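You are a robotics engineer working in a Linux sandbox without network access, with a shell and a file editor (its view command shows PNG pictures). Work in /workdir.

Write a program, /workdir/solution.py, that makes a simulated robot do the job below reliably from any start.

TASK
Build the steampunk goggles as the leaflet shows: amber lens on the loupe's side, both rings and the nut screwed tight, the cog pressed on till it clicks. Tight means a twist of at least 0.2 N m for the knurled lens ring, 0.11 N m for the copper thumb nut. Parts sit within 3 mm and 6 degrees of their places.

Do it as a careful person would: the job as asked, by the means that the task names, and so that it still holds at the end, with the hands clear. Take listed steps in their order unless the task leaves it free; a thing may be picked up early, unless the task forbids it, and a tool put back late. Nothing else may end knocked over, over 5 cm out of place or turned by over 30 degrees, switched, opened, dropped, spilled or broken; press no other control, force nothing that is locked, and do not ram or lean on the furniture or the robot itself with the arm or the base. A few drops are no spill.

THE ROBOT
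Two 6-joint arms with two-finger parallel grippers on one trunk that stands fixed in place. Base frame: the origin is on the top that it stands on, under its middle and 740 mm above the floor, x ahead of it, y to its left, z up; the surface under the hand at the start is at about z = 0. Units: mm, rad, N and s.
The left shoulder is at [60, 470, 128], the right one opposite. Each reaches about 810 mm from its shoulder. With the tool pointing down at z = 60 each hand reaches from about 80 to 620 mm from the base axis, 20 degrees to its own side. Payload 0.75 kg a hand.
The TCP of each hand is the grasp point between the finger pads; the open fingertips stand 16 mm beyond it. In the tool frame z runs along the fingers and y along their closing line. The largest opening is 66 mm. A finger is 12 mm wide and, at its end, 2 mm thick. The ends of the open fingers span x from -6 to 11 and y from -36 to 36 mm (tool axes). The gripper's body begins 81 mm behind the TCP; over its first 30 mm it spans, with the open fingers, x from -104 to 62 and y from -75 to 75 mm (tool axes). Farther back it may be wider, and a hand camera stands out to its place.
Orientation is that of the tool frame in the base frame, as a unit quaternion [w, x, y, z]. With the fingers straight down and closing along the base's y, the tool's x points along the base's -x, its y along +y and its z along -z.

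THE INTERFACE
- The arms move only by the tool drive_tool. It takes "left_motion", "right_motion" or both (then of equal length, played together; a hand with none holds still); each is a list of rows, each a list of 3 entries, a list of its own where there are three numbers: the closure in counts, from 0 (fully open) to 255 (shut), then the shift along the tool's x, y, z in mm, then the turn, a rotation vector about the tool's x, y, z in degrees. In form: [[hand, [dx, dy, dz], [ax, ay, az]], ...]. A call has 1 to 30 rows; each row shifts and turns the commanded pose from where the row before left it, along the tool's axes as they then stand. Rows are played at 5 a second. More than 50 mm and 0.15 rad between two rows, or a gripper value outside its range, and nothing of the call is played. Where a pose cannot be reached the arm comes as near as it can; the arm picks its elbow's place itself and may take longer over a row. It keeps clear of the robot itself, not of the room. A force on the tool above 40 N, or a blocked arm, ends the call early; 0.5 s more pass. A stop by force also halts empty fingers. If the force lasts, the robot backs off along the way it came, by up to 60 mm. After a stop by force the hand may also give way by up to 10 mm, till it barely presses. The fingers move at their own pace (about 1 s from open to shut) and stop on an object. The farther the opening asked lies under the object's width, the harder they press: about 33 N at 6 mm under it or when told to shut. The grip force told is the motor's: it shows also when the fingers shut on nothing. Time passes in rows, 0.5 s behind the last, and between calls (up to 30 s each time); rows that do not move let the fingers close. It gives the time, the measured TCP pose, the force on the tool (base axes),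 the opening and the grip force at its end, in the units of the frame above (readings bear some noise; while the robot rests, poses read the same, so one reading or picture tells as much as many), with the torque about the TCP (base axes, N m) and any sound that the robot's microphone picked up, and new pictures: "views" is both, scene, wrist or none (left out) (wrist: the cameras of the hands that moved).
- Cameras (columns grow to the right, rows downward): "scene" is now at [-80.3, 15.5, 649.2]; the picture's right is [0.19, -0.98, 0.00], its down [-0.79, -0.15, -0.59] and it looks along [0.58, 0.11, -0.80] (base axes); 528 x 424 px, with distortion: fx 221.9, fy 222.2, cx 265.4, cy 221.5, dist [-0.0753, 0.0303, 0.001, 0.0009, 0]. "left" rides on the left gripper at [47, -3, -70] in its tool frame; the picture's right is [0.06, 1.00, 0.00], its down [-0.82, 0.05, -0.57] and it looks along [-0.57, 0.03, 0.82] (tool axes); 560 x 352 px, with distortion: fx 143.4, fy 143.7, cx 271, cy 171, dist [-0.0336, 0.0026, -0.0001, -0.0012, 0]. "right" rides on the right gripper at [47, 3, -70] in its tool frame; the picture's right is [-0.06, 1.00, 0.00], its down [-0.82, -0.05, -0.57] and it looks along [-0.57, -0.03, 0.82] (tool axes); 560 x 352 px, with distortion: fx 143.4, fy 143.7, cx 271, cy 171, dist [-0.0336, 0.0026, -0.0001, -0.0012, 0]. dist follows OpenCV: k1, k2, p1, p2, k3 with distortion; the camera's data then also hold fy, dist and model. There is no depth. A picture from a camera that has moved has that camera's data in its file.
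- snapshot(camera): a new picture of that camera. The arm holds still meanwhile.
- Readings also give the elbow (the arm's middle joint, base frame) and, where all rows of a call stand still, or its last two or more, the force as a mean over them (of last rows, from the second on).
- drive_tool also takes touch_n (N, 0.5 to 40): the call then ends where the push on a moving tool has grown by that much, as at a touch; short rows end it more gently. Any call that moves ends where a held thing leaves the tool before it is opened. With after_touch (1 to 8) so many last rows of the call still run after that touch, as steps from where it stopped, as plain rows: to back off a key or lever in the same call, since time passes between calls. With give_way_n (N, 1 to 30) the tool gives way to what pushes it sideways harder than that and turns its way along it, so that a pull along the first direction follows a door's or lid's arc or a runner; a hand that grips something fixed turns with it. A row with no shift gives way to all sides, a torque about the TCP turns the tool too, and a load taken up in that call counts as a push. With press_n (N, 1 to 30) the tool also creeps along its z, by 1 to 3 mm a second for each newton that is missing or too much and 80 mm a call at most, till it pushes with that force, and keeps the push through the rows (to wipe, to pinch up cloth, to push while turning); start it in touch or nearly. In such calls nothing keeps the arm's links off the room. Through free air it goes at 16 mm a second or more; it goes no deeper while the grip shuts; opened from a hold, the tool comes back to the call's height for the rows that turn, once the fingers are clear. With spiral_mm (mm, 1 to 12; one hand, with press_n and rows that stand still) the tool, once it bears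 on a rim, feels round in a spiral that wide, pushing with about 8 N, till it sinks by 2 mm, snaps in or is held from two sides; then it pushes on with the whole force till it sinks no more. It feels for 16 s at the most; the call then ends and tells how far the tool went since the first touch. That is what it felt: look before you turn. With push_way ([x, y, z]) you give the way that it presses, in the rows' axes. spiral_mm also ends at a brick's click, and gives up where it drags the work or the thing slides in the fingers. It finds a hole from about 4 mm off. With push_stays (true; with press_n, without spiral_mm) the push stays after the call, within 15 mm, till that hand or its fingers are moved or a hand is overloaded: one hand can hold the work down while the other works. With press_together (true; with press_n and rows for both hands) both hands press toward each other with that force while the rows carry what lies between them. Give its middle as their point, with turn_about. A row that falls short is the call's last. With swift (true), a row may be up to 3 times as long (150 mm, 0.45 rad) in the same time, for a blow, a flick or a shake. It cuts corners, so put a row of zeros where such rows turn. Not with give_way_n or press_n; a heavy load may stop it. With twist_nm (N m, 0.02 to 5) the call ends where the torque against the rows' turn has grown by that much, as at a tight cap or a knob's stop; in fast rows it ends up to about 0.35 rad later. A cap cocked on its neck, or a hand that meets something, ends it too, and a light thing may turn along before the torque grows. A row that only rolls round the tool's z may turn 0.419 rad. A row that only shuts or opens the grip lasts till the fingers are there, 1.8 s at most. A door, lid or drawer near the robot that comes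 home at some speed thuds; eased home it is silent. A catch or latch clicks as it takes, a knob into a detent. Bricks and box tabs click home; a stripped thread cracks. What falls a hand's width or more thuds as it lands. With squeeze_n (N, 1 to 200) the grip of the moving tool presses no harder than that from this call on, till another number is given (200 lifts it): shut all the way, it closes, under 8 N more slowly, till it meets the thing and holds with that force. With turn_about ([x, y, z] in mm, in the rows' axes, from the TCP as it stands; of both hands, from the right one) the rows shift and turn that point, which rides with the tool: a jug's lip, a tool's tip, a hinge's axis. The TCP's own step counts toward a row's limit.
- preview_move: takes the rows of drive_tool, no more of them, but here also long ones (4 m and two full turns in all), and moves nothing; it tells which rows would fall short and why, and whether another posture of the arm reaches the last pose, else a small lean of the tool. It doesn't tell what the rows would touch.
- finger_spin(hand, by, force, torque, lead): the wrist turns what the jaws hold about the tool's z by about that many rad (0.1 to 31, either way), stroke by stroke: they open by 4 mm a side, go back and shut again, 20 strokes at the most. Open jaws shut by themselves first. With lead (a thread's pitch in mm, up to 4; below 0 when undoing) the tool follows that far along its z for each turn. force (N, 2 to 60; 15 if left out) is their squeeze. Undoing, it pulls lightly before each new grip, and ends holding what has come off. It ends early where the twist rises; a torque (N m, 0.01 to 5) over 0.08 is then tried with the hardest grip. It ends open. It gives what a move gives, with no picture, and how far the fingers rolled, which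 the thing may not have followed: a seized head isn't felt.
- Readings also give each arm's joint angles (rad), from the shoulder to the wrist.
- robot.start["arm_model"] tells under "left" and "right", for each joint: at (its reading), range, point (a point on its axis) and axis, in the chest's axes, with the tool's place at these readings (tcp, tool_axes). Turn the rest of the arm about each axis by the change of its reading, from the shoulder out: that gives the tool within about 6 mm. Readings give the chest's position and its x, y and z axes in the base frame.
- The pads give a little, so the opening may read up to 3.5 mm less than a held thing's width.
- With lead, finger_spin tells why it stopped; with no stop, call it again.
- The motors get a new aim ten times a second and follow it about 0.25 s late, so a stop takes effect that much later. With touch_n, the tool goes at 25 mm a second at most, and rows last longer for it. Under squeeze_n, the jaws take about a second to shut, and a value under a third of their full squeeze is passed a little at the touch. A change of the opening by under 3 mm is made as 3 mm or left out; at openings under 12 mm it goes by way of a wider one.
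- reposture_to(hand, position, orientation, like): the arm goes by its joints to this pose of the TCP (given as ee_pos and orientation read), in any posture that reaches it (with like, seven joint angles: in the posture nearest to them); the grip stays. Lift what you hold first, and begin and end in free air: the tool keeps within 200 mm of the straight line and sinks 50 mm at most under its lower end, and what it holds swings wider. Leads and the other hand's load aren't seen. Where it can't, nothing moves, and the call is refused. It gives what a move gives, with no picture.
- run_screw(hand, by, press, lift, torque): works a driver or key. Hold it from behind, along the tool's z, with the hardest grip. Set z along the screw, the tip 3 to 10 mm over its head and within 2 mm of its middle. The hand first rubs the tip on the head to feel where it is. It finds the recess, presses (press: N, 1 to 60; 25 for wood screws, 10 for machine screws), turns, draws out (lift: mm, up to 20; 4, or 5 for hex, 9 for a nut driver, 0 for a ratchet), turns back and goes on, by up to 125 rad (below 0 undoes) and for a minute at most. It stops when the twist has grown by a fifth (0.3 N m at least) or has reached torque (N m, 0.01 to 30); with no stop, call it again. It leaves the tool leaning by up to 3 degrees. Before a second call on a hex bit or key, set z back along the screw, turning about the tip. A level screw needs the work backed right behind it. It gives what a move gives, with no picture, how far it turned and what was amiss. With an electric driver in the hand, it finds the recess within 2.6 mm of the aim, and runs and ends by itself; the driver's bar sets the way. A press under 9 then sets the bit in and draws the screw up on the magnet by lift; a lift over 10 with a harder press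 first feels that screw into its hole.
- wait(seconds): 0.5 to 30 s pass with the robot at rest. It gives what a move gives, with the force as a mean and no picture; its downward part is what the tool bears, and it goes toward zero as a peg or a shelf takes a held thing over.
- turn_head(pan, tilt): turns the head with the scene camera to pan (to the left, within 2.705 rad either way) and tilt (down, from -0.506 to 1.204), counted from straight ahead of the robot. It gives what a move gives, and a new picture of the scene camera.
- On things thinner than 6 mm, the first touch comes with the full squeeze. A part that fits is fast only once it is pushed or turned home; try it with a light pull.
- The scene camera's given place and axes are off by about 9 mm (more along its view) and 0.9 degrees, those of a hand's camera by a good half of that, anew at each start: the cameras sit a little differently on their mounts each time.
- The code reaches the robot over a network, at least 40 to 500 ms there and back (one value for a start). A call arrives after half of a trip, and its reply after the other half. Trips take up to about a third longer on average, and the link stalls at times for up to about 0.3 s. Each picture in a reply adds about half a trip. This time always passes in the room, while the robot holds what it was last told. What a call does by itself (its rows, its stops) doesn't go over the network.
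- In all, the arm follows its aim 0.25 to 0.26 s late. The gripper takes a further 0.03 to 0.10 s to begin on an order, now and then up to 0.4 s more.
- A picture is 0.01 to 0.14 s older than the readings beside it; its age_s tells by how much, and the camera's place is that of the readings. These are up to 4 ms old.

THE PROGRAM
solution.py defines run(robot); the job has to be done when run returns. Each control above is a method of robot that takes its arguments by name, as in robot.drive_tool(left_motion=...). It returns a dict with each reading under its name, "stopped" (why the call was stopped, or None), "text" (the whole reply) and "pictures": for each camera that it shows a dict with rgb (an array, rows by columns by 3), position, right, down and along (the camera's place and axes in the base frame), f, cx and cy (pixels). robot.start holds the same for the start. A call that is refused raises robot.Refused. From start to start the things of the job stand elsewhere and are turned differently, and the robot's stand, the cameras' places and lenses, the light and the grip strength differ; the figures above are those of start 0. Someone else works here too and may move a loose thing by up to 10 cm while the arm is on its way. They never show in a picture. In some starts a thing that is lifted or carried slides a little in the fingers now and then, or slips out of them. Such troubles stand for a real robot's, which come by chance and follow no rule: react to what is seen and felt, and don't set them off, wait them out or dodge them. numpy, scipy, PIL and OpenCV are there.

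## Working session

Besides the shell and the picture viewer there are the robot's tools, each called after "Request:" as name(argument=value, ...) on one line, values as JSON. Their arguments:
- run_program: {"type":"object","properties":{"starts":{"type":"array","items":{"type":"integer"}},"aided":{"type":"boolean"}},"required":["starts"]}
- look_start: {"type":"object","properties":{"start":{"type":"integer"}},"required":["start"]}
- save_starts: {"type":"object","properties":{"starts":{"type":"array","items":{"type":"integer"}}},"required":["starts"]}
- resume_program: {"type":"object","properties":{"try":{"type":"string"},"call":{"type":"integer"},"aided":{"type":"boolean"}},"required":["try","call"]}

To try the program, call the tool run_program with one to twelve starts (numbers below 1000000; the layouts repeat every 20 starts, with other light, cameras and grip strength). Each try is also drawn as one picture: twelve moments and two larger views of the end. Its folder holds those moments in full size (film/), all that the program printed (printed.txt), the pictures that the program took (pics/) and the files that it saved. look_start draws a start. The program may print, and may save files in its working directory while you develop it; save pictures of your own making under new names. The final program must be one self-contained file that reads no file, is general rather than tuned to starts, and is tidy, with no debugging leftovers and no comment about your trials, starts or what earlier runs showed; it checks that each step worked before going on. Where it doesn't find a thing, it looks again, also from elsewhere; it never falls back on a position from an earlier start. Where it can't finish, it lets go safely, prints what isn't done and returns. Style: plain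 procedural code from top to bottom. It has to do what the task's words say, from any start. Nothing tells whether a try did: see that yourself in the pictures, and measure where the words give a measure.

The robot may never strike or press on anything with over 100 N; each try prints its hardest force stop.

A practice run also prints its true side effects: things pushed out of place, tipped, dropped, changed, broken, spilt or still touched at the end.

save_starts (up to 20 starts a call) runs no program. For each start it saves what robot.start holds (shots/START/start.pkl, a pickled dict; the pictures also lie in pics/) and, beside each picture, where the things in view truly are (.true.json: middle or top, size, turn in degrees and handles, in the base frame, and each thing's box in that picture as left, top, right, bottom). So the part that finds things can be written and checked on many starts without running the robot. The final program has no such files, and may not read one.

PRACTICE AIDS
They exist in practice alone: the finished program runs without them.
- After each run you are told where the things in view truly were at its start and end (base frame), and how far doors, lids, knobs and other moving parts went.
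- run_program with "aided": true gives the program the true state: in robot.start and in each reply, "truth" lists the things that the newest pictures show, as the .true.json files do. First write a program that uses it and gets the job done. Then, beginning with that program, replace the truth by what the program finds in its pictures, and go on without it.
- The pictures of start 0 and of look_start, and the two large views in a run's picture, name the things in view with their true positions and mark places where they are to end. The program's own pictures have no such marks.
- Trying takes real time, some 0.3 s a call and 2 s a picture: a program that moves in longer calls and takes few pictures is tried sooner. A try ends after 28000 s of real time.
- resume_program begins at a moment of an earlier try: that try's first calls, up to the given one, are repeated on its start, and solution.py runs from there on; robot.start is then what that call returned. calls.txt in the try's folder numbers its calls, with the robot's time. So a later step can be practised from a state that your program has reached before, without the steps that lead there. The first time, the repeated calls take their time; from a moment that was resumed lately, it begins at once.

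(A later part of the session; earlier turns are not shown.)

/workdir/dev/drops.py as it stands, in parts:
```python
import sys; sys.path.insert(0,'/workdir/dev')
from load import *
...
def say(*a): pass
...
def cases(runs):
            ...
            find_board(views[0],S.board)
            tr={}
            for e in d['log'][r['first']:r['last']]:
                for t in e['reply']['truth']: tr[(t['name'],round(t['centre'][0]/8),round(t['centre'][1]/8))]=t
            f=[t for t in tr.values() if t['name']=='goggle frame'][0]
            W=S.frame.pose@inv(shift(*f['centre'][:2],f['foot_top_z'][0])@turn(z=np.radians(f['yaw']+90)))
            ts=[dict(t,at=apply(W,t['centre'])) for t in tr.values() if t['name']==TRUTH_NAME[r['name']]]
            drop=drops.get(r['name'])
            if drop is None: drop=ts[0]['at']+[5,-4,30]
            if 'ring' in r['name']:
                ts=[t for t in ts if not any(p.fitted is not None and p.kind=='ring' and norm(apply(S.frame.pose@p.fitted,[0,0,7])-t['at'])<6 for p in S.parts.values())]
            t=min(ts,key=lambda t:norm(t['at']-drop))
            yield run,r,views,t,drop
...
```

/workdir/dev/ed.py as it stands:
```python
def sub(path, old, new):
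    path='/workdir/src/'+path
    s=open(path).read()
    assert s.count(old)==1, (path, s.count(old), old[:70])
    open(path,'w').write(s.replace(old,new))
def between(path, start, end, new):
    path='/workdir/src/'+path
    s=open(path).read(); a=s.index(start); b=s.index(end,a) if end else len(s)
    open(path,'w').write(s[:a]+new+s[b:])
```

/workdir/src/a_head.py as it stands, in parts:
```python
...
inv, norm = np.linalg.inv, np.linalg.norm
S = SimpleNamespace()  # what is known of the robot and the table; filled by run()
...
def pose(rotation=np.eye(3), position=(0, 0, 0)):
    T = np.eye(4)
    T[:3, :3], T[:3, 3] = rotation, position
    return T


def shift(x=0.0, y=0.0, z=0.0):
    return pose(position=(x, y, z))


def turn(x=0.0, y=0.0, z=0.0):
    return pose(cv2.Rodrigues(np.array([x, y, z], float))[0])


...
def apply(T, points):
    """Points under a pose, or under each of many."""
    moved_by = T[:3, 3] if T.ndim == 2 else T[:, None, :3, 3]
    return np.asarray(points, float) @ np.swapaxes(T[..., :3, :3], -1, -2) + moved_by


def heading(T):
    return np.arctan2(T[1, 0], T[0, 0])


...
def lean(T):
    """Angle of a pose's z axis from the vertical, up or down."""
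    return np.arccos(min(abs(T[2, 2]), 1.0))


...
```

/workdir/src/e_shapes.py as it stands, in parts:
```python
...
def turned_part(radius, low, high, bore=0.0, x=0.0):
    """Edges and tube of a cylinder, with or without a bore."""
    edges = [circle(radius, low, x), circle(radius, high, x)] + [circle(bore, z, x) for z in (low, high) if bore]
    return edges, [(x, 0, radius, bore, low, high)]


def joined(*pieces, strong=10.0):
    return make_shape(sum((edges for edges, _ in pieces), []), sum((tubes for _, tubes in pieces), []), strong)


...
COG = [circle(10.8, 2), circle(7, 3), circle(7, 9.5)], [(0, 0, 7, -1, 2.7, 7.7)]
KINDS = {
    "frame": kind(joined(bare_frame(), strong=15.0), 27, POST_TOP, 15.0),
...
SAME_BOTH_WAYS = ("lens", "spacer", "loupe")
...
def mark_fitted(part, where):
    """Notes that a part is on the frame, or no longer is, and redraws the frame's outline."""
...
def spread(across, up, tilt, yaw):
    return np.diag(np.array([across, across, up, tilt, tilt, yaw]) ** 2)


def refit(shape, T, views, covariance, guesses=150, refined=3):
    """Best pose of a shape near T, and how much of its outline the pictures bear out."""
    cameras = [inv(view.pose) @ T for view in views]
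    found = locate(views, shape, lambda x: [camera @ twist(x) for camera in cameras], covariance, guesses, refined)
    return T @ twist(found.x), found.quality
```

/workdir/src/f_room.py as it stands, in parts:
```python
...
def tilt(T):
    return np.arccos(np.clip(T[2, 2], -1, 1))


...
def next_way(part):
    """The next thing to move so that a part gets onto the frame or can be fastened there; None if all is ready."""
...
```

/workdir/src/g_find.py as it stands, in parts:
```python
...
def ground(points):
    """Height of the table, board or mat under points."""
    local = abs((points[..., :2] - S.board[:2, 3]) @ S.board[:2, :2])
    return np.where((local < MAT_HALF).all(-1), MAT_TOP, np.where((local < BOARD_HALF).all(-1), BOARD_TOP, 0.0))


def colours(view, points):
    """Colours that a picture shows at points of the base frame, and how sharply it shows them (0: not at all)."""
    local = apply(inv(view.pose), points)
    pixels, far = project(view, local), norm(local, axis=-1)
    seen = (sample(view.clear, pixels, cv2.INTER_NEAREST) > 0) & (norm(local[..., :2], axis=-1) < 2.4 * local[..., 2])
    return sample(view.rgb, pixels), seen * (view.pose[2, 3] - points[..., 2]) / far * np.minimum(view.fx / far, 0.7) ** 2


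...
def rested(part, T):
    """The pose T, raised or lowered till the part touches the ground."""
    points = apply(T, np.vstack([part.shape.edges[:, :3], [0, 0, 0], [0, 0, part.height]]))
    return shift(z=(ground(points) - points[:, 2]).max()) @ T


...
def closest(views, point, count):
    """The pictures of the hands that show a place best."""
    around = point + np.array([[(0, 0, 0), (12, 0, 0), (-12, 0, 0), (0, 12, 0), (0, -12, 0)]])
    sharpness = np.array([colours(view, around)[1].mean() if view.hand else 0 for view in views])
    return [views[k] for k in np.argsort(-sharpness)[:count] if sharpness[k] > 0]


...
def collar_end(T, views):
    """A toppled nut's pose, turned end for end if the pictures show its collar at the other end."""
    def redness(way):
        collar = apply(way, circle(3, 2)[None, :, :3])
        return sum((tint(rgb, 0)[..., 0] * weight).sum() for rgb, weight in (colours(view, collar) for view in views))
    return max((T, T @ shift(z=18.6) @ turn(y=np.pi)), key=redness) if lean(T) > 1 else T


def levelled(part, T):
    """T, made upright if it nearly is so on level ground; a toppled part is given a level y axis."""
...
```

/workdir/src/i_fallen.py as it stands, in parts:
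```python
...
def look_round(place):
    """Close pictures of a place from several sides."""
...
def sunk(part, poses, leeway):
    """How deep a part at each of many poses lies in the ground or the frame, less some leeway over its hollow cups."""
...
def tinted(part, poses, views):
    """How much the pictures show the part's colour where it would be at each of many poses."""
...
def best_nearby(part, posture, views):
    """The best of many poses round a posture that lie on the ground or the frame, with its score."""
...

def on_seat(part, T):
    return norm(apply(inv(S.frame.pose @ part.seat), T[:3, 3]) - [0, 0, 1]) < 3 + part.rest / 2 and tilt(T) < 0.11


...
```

```bash
cd /workdir; cat > dev/tmp.py <<'E'
import sys; sys.path.insert(0,'/workdir/dev')
from ed import *
sub('e_shapes.py','''KINDS = {''','''NUT_WHEEL = joined(turned_part(10.5, 4.3, 14.3))
END_FOR_END = shift(z=18.6) @ turn(y=np.pi)  # leaves the nut's wheel where it is
KINDS = {''')
sub('g_find.py','T @ shift(z=18.6) @ turn(y=np.pi)), key=redness)','T @ END_FOR_END), key=redness)')
between('i_fallen.py','def on_seat(',None,'''def at_seat(part, T, seat):
    """Whether a part at T sits on a seat, screwed down or not."""
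    off = apply(inv(S.frame.pose @ seat) @ T, [0, 0, part.height / 2]) - [0, 0, part.height / 2]
    return norm(off[:2]) < 3 and abs(off[2]) < 3 + part.rest * (part.kind != "lens")


def judge(part, start, views):
    """The merit of the pose near start that the pictures bear out best, and that pose."""
    T, quality = refit(part.shape, start, views, spread(2, 2, 0.12, 0.1), 100, 2)
    if part.kind in SAME_BOTH_WAYS and tilt(T) > np.pi / 2:
        T = T @ shift(z=part.height) @ turn(x=np.pi)
    twins = [p.pose if p.fitted is None else S.frame.pose @ p.fitted for p in S.parts.values()
             if p.kind == part.kind and p is not part]
    if any(twin is not None and norm((twin - T)[:3, 3]) < 8 for twin in twins):
        return 0.0, T
    colour = min(0.12 * np.log((tinted(part, T[None], views)[0] + 0.005) / 0.15), 0.1)
    depth = 0 if at_seat(part, T, part.seat) else max(sunk(part, T[None], 6)[0] - 1.5, 0)
    witnesses = sum(colours(view, apply(T, part.shape.edges[None, :, :3]))[1].min() > 0.1 for view in views)
    say('    judged', part.name, apply(T, [part.middle, 0, part.height / 2]), round(np.degrees(tilt(T))), round(quality, 2), round(colour, 2), round(depth, 1), witnesses)  # DEBUG
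    return quality + colour - 0.03 * depth - 0.12 * max(2 - witnesses, 0), T


def rummage(part, place, views):
    """Like examine, but more widely, for any posture, and on top of the frame as well."""
    views = closest(views, np.r_[place[:2, 3], 30], 7)
    if len(views) < 2:
        return 0.0, place
    upright, starts = shift(*place[:2, 3]) @ turn(z=heading(place)), []
    overturned = [] if part.kind in SAME_BOTH_WAYS else [(upright @ turn(x=np.pi), 0.2, 15)]
    for middle, scale, count in [(upright, 0.2, 50), (upright, 2.0, 70)] + overturned:
        trials = [best_nearby(part, middle @ turn(*angles) @ shift(-part.middle, 0, -part.height / 2), views)
                  for angles in S.random.normal(size=(count, 3)) * [scale, scale, 1.5 * scale]]
        starts += [T for _, T in sorted(trials, key=lambda trial: -trial[0])[:4]]
    seat = S.frame.pose @ shift(z=part.rest / 2) @ part.seat
    if norm((seat - place)[:2, 3]) < 60:
        starts.append(seat)
    return max((judge(part, start, views) for start in starts), key=lambda found: found[0])


def way_up(nut, views):
    """The pose of the nut with its collar at the right end; overturned, it has its wheel down on the ground."""
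    views = closest(views, nut.pose[:3, 3], 7)
    if tilt(nut.pose) > 0.3:
        return collar_end(nut.pose, views)
    wheel, _ = refit(NUT_WHEEL, nut.pose, views, spread(1, 1.5, 0.01, 0.1), 60, 2)
    return rested(nut, wheel @ END_FOR_END) if wheel[2, 3] < rested(nut, wheel)[2, 3] - 1.4 else nut.pose


def find_fallen(part, places, views):
    """Looks closely round each place in turn till the part is seen beyond doubt."""
    part.pose, best = None, 0.45
    for place in places:
        S.tag = part.name + ' round'  # DEBUG
        views = views + look_round(place)
        merit, T = rummage(part, place, views)
        say(' rummaged', part.name, place[:2, 3], T[:3, 3], round(np.degrees(tilt(T))), round(merit, 2))  # DEBUG
        if merit > best:
            part.pose, best = levelled(part, T), merit
        if best > 0.6:
            break
    if part.pose is not None and part.kind == "nut":
        part.pose = levelled(part, way_up(part, views))
    for lens in S.parts.values():
        if part.pose is not None and part.kind == lens.kind == "lens" and at_seat(part, part.pose, lens.seat):
            part.pose = S.frame.pose @ lens.seat
            if lens is part:
                mark_fitted(part, part.seat)
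''')
E
python3 dev/tmp.py; sed -i "s/            if drop is None: drop=/            if drop is None or (run[-3:]=='125' and 'ring' in r['name']): drop=/" dev/drops.py;  (python3 dev/y5.py 120,123,125,133 > v/y2a.txt 2>&1 &) ; python3 dev/y5.py 127,130,136,138 2>&1 | sed 's/np.float64//g' | grep -v '^   '; sleep 45; cat v/y2a.txt | sed 's/np.float64//g' | grep -v '^   '
```

```text
127 spacer [272.19 -22.23  23.  ] 0 21s ['spacer'] [('spacer', (1.2), 0, False)] ['spa 0.67']
127 loupe [235.15 -27.84  56.  ] 12 25s ['loupe'] [('loupe', (1.5), 13, False)] ['lou 0.78']
127 nut [260.6  -66.08  17.  ] 0 19s ['nut', 'loupe'] [('nut', (1.6), 0, False)] ['nut 0.78']
127 cog [209.45  -6.48  61.  ] 13 19s ['loupe', 'cog'] [('cog', (1.2), 21, False)] ['cog 0.66']
130 loupe [ 175.48 -118.75   13.  ] 1 38s ['loupe'] [('loupe', (1.4), 0, False)] ['lou 0.36', 'lou 0.72']
130 nut [239.28 -76.34  17.  ] 0 23s ['nut'] [('nut', (0.7), 0, False)] ['nut 0.7']
130 cog [220.38 -10.31  52.  ] 0 20s ['cog'] [('cog', (1.0), 9, False)] ['cog 0.66']
136 green lens [256.4   41.23  60.13] 4 24s ['green lens', 'spacer'] [('amber lens', (161.5), 1, True), ('green lens', (10.9), 3, True)] ['gre 0.7']
138 first ring [258.99  -5.7   50.  ] 7 27s ['first ring'] [('first ring', (1.2), 7, False), ('second ring', (265.1), 14, False)] ['fir 0.82']
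138 second ring [259.12  -6.04  50.  ] 7 57s ['second ring'] [('first ring', (146.5), 174, False)] ['sec 0.28', 'sec 0.0', 'sec 0.16', 'sec 0.29', 'sec 0.14', 'sec 0.03']
138 spacer [276.71 -69.67  37.  ] 0 21s ['second ring', 'spacer'] [('spacer', (1.1), 1, False)] ['spa 0.62']
120 first ring [127.25 -65.92  28.  ] 90 35s ['first ring'] [('first ring', (412.4), 169, False), ('second ring', (412.3), 12, False)] ['fir 0.3', 'fir 0.0', 'fir 0.16', 'fir 0.66']
120 second ring [126.55 -65.41  28.  ] 90 18s ['second ring'] [('first ring', (488.4), 0, False), ('second ring', (2.2), 90, False)] ['sec 0.62']
120 spacer [246.4  -20.37  16.  ] 90 30s ['second ring', 'spacer'] [('spacer', (1.5), 87, False)] ['spa 0.52', 'spa 0.49', 'spa 0.0', 'spa 0.26', 'spa 0.42']
123 loupe [277.87 -31.69  61.  ] 21 25s ['loupe'] [('loupe', (1.2), 21, False)] ['lou 0.79']
123 nut [ 283.63 -118.75   16.  ] 180 22s ['nut', 'loupe'] [('nut', (0.6), 180, False)] ['nut 0.78']
123 cog [285.41   2.36  60.  ] 11 47s ['cog'] [] ['cog 0.44', 'cog 0.22', 'cog 0.34', 'cog 0.24', 'cog 0.0', 'cog -0.15']
125 second ring [109.57 311.88  13.  ] 12 31s ['second ring'] [('first ring', (208.6), 0, True), ('second ring', (1.8), 168, False)] ['sec 0.35', 'sec 0.72']
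125 spacer [267.39 -36.91  23.  ] 0 29s ['spacer'] [('spacer', (6.1), 23, False)] ['spa 0.5', 'spa 0.15', 'spa 0.3', 'spa 0.33']
125 loupe [ 222.86 -289.12    8.  ] 22 26s ['loupe'] [('loupe', (2.5), 23, False)] ['lou 0.69']
133 green lens [214.57  53.91  41.  ] 0 25s ['green lens'] [('amber lens', (103.7), 0, True), ('green lens', (1.1), 0, True)] ['gre 0.75']
```

```bash
cd /workdir; cat > dev/tmp.py <<'E'
import sys; sys.path.insert(0,'/workdir/dev')
from ed import *
sub('i_fallen.py','''    if any(twin is not None and norm((twin - T)[:3, 3]) < 8 for twin in twins):
''','''    if any(twin is not None and norm((twin - T)[:3] @ [0, 0, part.height / 2, 1]) < 8 for twin in twins):
''')
sub('i_fallen.py','''    return quality + colour - 0.03 * depth - 0.12 * max(2 - witnesses, 0), T''','''    return quality + colour - 0.03 * depth - 0.12 * max(2 - witnesses, 0) - 0.1 * (tilt(T) > 2.4), T''')
sub('i_fallen.py','''[(upright, 0.2, 50), (upright, 2.0, 70)]''','''[(upright, 0.04, 10), (upright, 0.2, 50), (upright, 2.0, 70)]''')
sub('i_fallen.py','''key=lambda trial: -trial[0])[:4]]''','''key=lambda trial: -trial[0])[:2 + count // 25]]''')
E
python3 dev/tmp.py; cat >> dev/y5.py <<'E'
    S.begun=True
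    for p in ps:
      if p.fitted is None and (p is part):
        for k in range(3):
          try:
            w=next_way(p); print('        ->',w.part.name,w.hand,round(w.cost,1),'DRAG' if w.hold is None else 'seat' if w.seat is not None else (w.target[:3,3].round(),round(tilt(w.target),2)),'' if w.hold is None else (round(lean(w.part.pose@w.hold),2),round(lean(w.target@w.hold),2)),flush=True)
            if w.hold is None or w.seat is not None: break
            w.part.pose=w.target if tilt(w.target)>.9 or tilt(w.target)<.01 else rested(w.part,shift(*w.target[:3,3]))
          except Trouble as e: print('        -> !!',e); break
E
sed -i "/if part.kind=='nut': print/d" dev/y5.py; (python3 dev/y5.py 120,123,125,133 > v/y2a.txt 2>&1 &) ; python3 dev/y5.py 127,130,138 2>&1 | sed 's/np.float64//g'; sleep 100; cat v/y2a.txt | sed 's/np.float64//g'
```

```text
127 spacer [272.19 -22.23  23.  ] 0 23s ['spacer'] [('spacer', (1.2), 0, False)] ['spa 0.67']
        -> spacer right 0.6 seat ((0.0), (0.0))
127 loupe [235.15 -27.84  56.  ] 12 26s ['loupe'] [('loupe', (1.4), 13, False)] ['lou 0.78']
        -> loupe right 0.7 seat ((0.22), (0.0))
127 nut [260.6  -66.08  17.  ] 0 20s ['nut', 'loupe'] [('nut', (1.7), 0, False)] ['nut 0.78']
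        -> nut right 0.4 seat ((0.0), (0.0))
127 cog [209.45  -6.48  61.  ] 13 19s ['loupe', 'cog'] [('cog', (1.1), 10, False)] ['cog 0.68']
        -> cog left 0.8 seat ((0.17), (0.0))
130 loupe [ 175.48 -118.75   13.  ] 1 41s ['loupe'] [('loupe', (1.4), 0, False)] ['lou 0.4', 'lou 0.72']
        -> loupe right 0.3 seat ((0.0), (0.0))
130 nut [239.28 -76.34  17.  ] 0 24s ['nut'] [('nut', (0.7), 0, False)] ['nut 0.7']
        -> nut right 0.8 seat ((0.0), (0.0))
130 cog [220.38 -10.31  52.  ] 0 20s ['cog'] [('cog', (1.2), 8, False)] ['cog 0.66']
        -> cog left 4.2 seat ((0.13), (0.0))
138 first ring [258.99  -5.7   50.  ] 7 28s ['first ring'] [('first ring', (1.2), 7, False), ('second ring', (265.1), 14, False)] ['fir 0.82']
        -> first ring right 0.4 seat ((0.13), (0.0))
138 second ring [259.12  -6.04  50.  ] 7 55s ['second ring'] [('first ring', (146.4), 174, False)] ['sec 0.23', 'sec 0.0', 'sec 0.14', 'sec 0.24', 'sec 0.16', 'sec 0.05']
138 spacer [276.71 -69.67  37.  ] 0 21s ['second ring', 'spacer'] [('spacer', (1.1), 1, False)] ['spa 0.62']
        -> spacer right 0.1 seat ((0.02), (0.0))
120 first ring [127.25 -65.92  28.  ] 90 39s ['first ring'] [('second ring', (412.3), 12, False)] ['fir 0.33', 'fir 0.0', 'fir 0.17', 'fir 0.0']
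120 second ring [126.55 -65.41  28.  ] 90 21s ['second ring'] [('first ring', (488.5), 0, False), ('second ring', (2.4), 90, False)] ['sec 0.47', 'sec 0.62']
        -> second ring right 26.8 DRAG 
120 spacer [246.4  -20.37  16.  ] 90 31s ['second ring', 'spacer'] [('spacer', (1.5), 86, False)] ['spa 0.39', 'spa 0.53', 'spa 0.0', 'spa 0.19', 'spa 0.4']
        -> spacer right 2.2 DRAG 
123 loupe [277.87 -31.69  61.  ] 21 26s ['loupe'] [('loupe', (1.1), 21, False)] ['lou 0.79']
        -> loupe right 1.1 seat ((0.37), (0.0))
123 nut [ 283.63 -118.75   16.  ] 180 22s ['nut', 'loupe'] [('nut', (0.5), 180, False)] ['nut 0.78']
        -> !! no hand can take the nut where it lies
123 cog [285.41   2.36  60.  ] 11 45s ['loupe', 'cog'] [] ['cog 0.41', 'cog 0.26', 'cog 0.37', 'cog 0.25', 'cog 0.0', 'cog -0.14']
125 second ring [109.57 311.88  13.  ] 12 32s ['second ring'] [('first ring', (208.6), 0, True), ('second ring', (1.5), 12, False)] ['sec 0.24', 'sec 0.72']
        -> second ring left 3.2 seat ((0.23), (0.4))
125 spacer [267.39 -36.91  23.  ] 0 27s ['spacer'] [('spacer', (0.9), 0, False)] ['spa 0.53', 'spa 0.14', 'spa 0.3', 'spa 0.34']
        -> spacer right 1.2 seat ((0.0), (0.0))
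125 loupe [ 222.86 -289.12    8.  ] 22 24s ['loupe'] [('loupe', (2.5), 23, False)] ['lou 0.69']
        -> loupe right 3.3 seat ((0.31), (0.2))
133 green lens [214.57  53.91  41.  ] 0 24s ['green lens'] [('amber lens', (103.7), 0, True), ('green lens', (1.1), 0, True)] ['gre 0.76']
```

```bash
cd /workdir && ls && wc -l src/*.py && cat dev/build.sh && cat src/a_head.py src/b_arm.py
```

```text
__pycache__
cache
dev
pics
runs
shots
solution.py
src
src_024
src_026
src_028
src_029
start0
v
   91 src/a_head.py
  232 src/b_arm.py
  205 src/c_edges.py
  159 src/d_calib.py
  101 src/e_shapes.py
  326 src/f_room.py
  230 src/g_find.py
  474 src/h_handle.py
  115 src/i_fallen.py
   88 src/z_run.py
 2021 total
#!/bin/bash
# usage: build.sh dev | final | experiment.py
cd /workdir
if [ "$1" = final ]; then
  cat src/[a-z]_*.py | grep -v '# DEBUG$' | sed -e 's/left = \(lower(.*\)  # DEBUGVAR/\1/' -e 's/\(\w*\), out = \(.*\), \[\]  # DEBUGVAR/\1 = \2/' > solution.py
elif [ "$1" = dev ]; then (cat src/[a-z]_*.py; echo "experiment = run"; cat dev/dbg.py) > solution.py
else (cat src/[a-z]_*.py; echo "job = run"; cat dev/dbg.py $1) > solution.py; fi
python3 -m py_compile solution.py
"""Builds the steampunk goggles: lenses, rings, spacer, loupe, thumb nut and cog, in the leaflet's order.

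Lengths are in mm, angles in rad. A pose is a 4 x 4 matrix in the base frame. Each arm is first calibrated against
the board with its own camera; parts are located by fitting their outlines to the edges in the pictures.
"""
from itertools import product
from types import SimpleNamespace

import cv2
import numpy as np
from scipy.ndimage import gaussian_filter1d

HANDS = ("left", "right")
SIDE = {"left": 1.0, "right": -1.0}
UP = np.array([0.0, 0.0, 1.0])
inv, norm = np.linalg.inv, np.linalg.norm

S = SimpleNamespace()  # what is known of the robot and the table; filled by run()


class Trouble(Exception):
    """A step did not work."""


# ---------------------------------------------------------------- poses

def pose(rotation=np.eye(3), position=(0, 0, 0)):
    T = np.eye(4)
    T[:3, :3], T[:3, 3] = rotation, position
    return T


def shift(x=0.0, y=0.0, z=0.0):
    return pose(position=(x, y, z))


def turn(x=0.0, y=0.0, z=0.0):
    return pose(cv2.Rodrigues(np.array([x, y, z], float))[0])


def twist(v):
    """Pose of six numbers: a shift and a rotation vector."""
    return shift(*v[:3]) @ turn(*v[3:6])


def rotvec(T):
    R = T[:3, :3]
    axis = np.array([R[2, 1] - R[1, 2], R[0, 2] - R[2, 0], R[1, 0] - R[0, 1]]) / 2
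    sine, cosine = norm(axis), (np.trace(R) - 1) / 2
    if sine < 1e-6:
        return axis if cosine > 0 else cv2.Rodrigues(R.copy())[0].ravel()
    return axis * np.arctan2(sine, cosine) / sine


def untwist(T):
    return np.r_[T[:3, 3], rotvec(T)]


def apply(T, points):
    """Points under a pose, or under each of many."""
    moved_by = T[:3, 3] if T.ndim == 2 else T[:, None, :3, 3]
    return np.asarray(points, float) @ np.swapaxes(T[..., :3, :3], -1, -2) + moved_by


def heading(T):
    return np.arctan2(T[1, 0], T[0, 0])


def wrap(angle):
    return (angle + np.pi) % (2 * np.pi) - np.pi


def unit(v):
    return np.asarray(v, float) / max(norm(v), 1e-9)


def lean(T):
    """Angle of a pose's z axis from the vertical, up or down."""
    return np.arccos(min(abs(T[2, 2]), 1.0))


def hand_down(position, yaw=0.0):
    """Tool pose with the fingers straight down; at yaw 0 they close along y and the camera looks ahead."""
    return shift(*position) @ turn(z=yaw) @ pose(np.diag([-1.0, 1.0, -1.0]))


def derivative(function, x, step=1e-5):
    here = function(x)
    return here, np.array([(function(x + d) - here) / step for d in np.eye(len(x)) * step]).T


# ---------------------------------------------------------------- the arms

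JOINT_LOW = np.array([-3.0, -1.7, 0.62, -3.0, 0.25, -2.95])
JOINT_HIGH = np.array([1.31, 1.2, 2.9, 3.0, 2.1, 2.95])
# Spread of what is calibrated: joint offsets, the camera's mount, the arm's foot on the table.
CALIBRATION_SPREAD = np.array([.02, .015, .015, .04, .04, .04, 5, 5, 12, .006, .006, .006, 12, 12, 4, .006, .006, .02])
FINGERTIP = 16.0  # beyond the TCP
OPEN = 66.0
WRIST = np.array([False, False, False, True, True, False])
STICKING = np.array([0.002, 0.0012, 0.003, 0, 0, 0.005])  # smaller steps than these are not asked of the joints
# How far the command first has to lie beyond each joint to move it down or up against its friction and load.
FRICTION = np.array([[-.006, -.031, -.017, 0, 0, -.005], [.005, -.006, -.003, 0, 0, .002]])
STIFFNESS = np.array([43.0, 265.0, 227.0, 10.0, 37.0, 10.0])  # N m / rad


def forward(hand, q):
    """Pose of the TCP as the motors read it."""
    s = -SIDE[hand]
    c, n = np.cos(q * [s, 1, 1, s, 1, s]), np.sin(q * [s, 1, 1, s, 1, s])
    about = [np.array([[c[j], 0, n[j]], [0, 1, 0], [-n[j], 0, c[j]]] if j in (1, 2, 4) else
                      [[c[j], -n[j], 0], [n[j], c[j], 0], [0, 0, 1]]) for j in range(6)]
    upper = about[0] @ about[1]
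    fore = upper @ about[2]
    end = fore @ about[3] @ about[4] @ about[5]
    return pose(end, np.array([60, 470 * SIDE[hand], 128]) + upper @ [59.55, 0, 300] + fore[:, 2] * 300
                + end[:, 2] * 199.75)


def backward(hand, T, roll=0.0):
    """Joint angles (elbow up, last joint nearest to roll) for a read pose; a pose too far gives a stretched arm."""
    s = -SIDE[hand]
    wrist = T[:3, 3] - 199.75 * T[:3, 2] - [60, 470 * SIDE[hand], 128]
    upper, bend = np.hypot(59.55, 300), np.arctan2(59.55, 300)
    elbow = np.arccos(np.clip((wrist @ wrist - upper ** 2 - 300 ** 2) / (600 * upper), -1, 1))
    raised = np.arctan2(np.hypot(*wrist[:2]), wrist[2]) - np.arctan2(300 * np.sin(elbow), upper + 300 * np.cos(elbow))
    q = np.array([s * np.arctan2(wrist[1], wrist[0]), raised - bend, elbow + bend, 0, 0, 0])
    R = forward(hand, q)[:3, :3].T @ T[:3, :3]
    q[3:] = s * np.arctan2(R[1, 2], R[0, 2]), np.arccos(np.clip(R[2, 2], -1, 1)), s * np.arctan2(R[2, 1], -R[2, 0])
    q[5] = roll + wrap(q[5] - roll)
    return q


def true_pose(hand, q, calibration=None):
    c = S.arm[hand].calibration if calibration is None else calibration
    return twist(c[12:]) @ forward(hand, q + c[:6])


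def mount(hand, calibration=None):
    """Pose of the hand's camera in the tool frame."""
    c = S.arm[hand].calibration if calibration is None else calibration
    return nominal_mount(hand) @ twist(c[6:12])


def nominal_mount(hand):
    return turn(z=-0.06 * SIDE[hand]) @ shift(47.2, 0, -70.05) @ turn(y=-0.6124) @ turn(z=np.pi / 2)


def joints_for(hand, T, roll=0.0):
    """The joint readings at which the tool truly is at T."""
    c = S.arm[hand].calibration
    return backward(hand, inv(twist(c[12:])) @ T, roll) - c[:6]


def allowed(q, slack=0.0):
    return bool(np.all(q > JOINT_LOW - slack) and np.all(q < JOINT_HIGH + slack))


def reachable(hand, T):
    return allowed(joints_for(hand, T))


def joints(hand):
    w, x, y, z = unit(S.reply[hand + "_orientation"])
    half = np.arctan2(norm([x, y, z]), w)
    T = twist(np.r_[S.reply[hand + "_ee_pos"], unit([x, y, z]) * 2 * half])
    return backward(hand, T, S.reply[hand + "_joint angles"][6])


def tool(hand):
    return true_pose(hand, joints(hand))


def opening(hand):
    return S.reply[hand + "_gripper_width"]


def roll_torque(hand):
    """Torque with which the hand turns clockwise about its own axis, the joint's friction included."""
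    return -np.dot(S.reply[hand + "_ft_torque"], forward(hand, joints(hand))[:3, 2])


def call(name, **arguments):
    S.reply = getattr(S.robot, name)(**arguments)
    S.heard += " ".join(line for line in S.reply["text"].splitlines() if line.startswith("heard"))
    return S.reply


def rows_through(hand, path):
    """drive_tool rows that lead the commanded pose through a path of joint angles."""
    arm, rows = S.arm[hand], []
    for start, end in zip([arm.aim] + path, path):
        span = end - start
        longest = 20 if arm.holding else 38, 0.3 if norm(span[:5]) < 1e-9 else 0.125
        count, excess = 1, max(abs(span).max() / 0.3, 1.0)
        while excess >= 1:
            count = int(np.ceil(count * excess))
            poses = [forward(hand, start + span * k / count) for k in range(count + 1)]
            steps = np.array([untwist(inv(a) @ b) for a, b in zip(poses, poses[1:])])
            excess = (norm(steps.reshape(-1, 2, 3), axis=2) / longest).max() - 1e-6
        rows += [[arm.closure, step[:3].tolist(), np.degrees(step[3:]).tolist()] for step in steps]
    return rows


def drive(hand, path):
    """Plays a path of joint angles. Returns why it ended early, or None."""
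    arm, rows = S.arm[hand], rows_through(hand, path)
    for first in range(0, len(rows), 30):
        reply = call("drive_tool", **{hand + "_motion": rows[first:first + 30]})
        if reply["stopped"]:
            for each in HANDS:
                S.arm[each].aim, S.arm[each].adrift = joints(each), True
            return reply["stopped"]
        if "out of reach" in reply["text"]:
            anchor(hand)
            return "out of reach"
    arm.aim = path[-1]
    return None


def line_to(hand, target):
    """Joint path along which the TCP goes straight from the commanded pose to the target's joint angles."""
    start = S.arm[hand].aim
    a, b = forward(hand, start)[:3, 3], forward(hand, target)[:3, 3]
    count = int(max(1, np.ceil(norm(b - a) / 34)))
    path = []
    for t in np.arange(1, count) / count:
        between = start + t * (target - start)
        path.append(backward(hand, pose(forward(hand, between)[:3, :3], a + t * (b - a)), between[5]))
    return path + [target]


def move(hand, T):
    """Goes straight to about T."""
    arm, before = S.arm[hand], joints(hand)
    target = joints_for(hand, T)
    early = drive(hand, line_to(hand, target + friction_lead(arm, np.sign(target - before))))
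    if early:
        raise Trouble(f"the {hand} hand was held up: {early}")


def anchor(hand):
    """Makes the commanded pose known exactly, by giving it once in absolute terms."""
    arm = S.arm[hand]
    q = joints(hand) + friction_lead(arm, np.zeros(6))
    T = forward(hand, q)
    half = rotvec(T) / 2
    call("reposture_to", hand=hand, position=T[:3, 3].tolist(), like=np.insert(q, 2, 0).tolist(),
         orientation=[float(np.cos(norm(half)))] + (unit(half) * np.sin(norm(half))).tolist())
    arm.aim, arm.adrift = q, False


def friction_lead(arm, way):
    """How far the command has to lie beyond each joint to move it in the given direction, or to let it rest."""
    return np.where(way > 0, arm.lead[1], np.where(way < 0, arm.lead[0], arm.lead.mean(axis=0)))


def miss(hand, T):
    """Shift and turn, in the base frame, from the fingertips to where they would be with the tool at T."""
    here = tool(hand)
    return apply(T, [0, 0, FINGERTIP]) - apply(here, [0, 0, FINGERTIP]), rotvec(T @ inv(here))


def steer(hand, T, push=0.0, free=True):
    """One servo step toward T, pushing down with some newtons.

    The stiff joints are led on by their friction, which is learnt in free air; the wrist makes up for what they
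    are too sticky to do. A small roll and back keeps the robot from passing over a tiny step.
    """
    arm, before = S.arm[hand], joints(hand)
    target = joints_for(hand, T, before[5])
    way = np.sign(target - before) * (abs(target - before) > STICKING)
    if push:
        way[1] = 1
    expected = np.where((way != 0) | WRIST, target, before)
    tip, J = derivative(lambda q: apply(true_pose(hand, q), [0, 0, FINGERTIP]), expected)
    expected[WRIST] += np.linalg.lstsq(J[:, WRIST], apply(T, [0, 0, FINGERTIP]) - tip, rcond=None)[0]
    load = np.array([0, push, max(push - 3, 0), push, push, 0]) * -J[2] / 1000
    command = expected + friction_lead(arm, way * ~WRIST) + load / STIFFNESS
    early = drive(hand, [command + [0, 0, 0, 0, 0, 0.03 * SIDE[hand]], command, command])
    if free and not early:
        short = 0.4 * np.clip(expected - joints(hand), -0.008, 0.008)
        arm.lead = FRICTION + np.clip(arm.lead - FRICTION + [(way < 0) | WRIST, (way > 0) | WRIST] * short, -0.016, 0.016)
        arm.lead[1] = np.maximum(arm.lead[1], arm.lead[0])
    return early


def settle(hand, T, across=1.0, up=1.5, tries=10):
    """Brings the tool to T in free air. Tells whether it got within the tolerances."""
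    if norm(miss(hand, T)[0]) > 12 or norm(miss(hand, T)[1]) > 0.1:
        move(hand, T)
    for _ in range(tries):
        gap, angle = miss(hand, T)
        if norm(gap[:2]) < across and abs(gap[2]) < up and norm(angle) < 0.025:
            return True
        early = steer(hand, T)
        if early:
            raise Trouble(f"the {hand} hand was held up: {early}")
    return False


def lower(hand, T, limit):
    """Goes straight down to T step by step, pushing with up to limit N where it is held up. Gives the height left."""
    push = 0.0
    left = depth = -miss(hand, T)[0][2]
    for _ in range(80):
        if left < 0.4 or push > limit:
            break
        step = np.clip(0.5 * min(depth - left - 2, left - 2), 1.5, 6) if push < 1.5 else 1.5
        if steer(hand, shift(z=max(left - step, 0)) @ T, push, free=False):
            break
        sunk = left + miss(hand, T)[0][2]
        left -= sunk
        push = push + 1 + 0.3 * push if sunk < 0.35 else max(push - 0.7 * sunk, 0)
    return left


def grip(hand, width):
    """Sets the opening while the arm stands still."""
    S.arm[hand].closure = int(np.clip(round(255 * (1 - width / OPEN)), 0, 255))
    drive(hand, [S.arm[hand].aim] * 2)
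```

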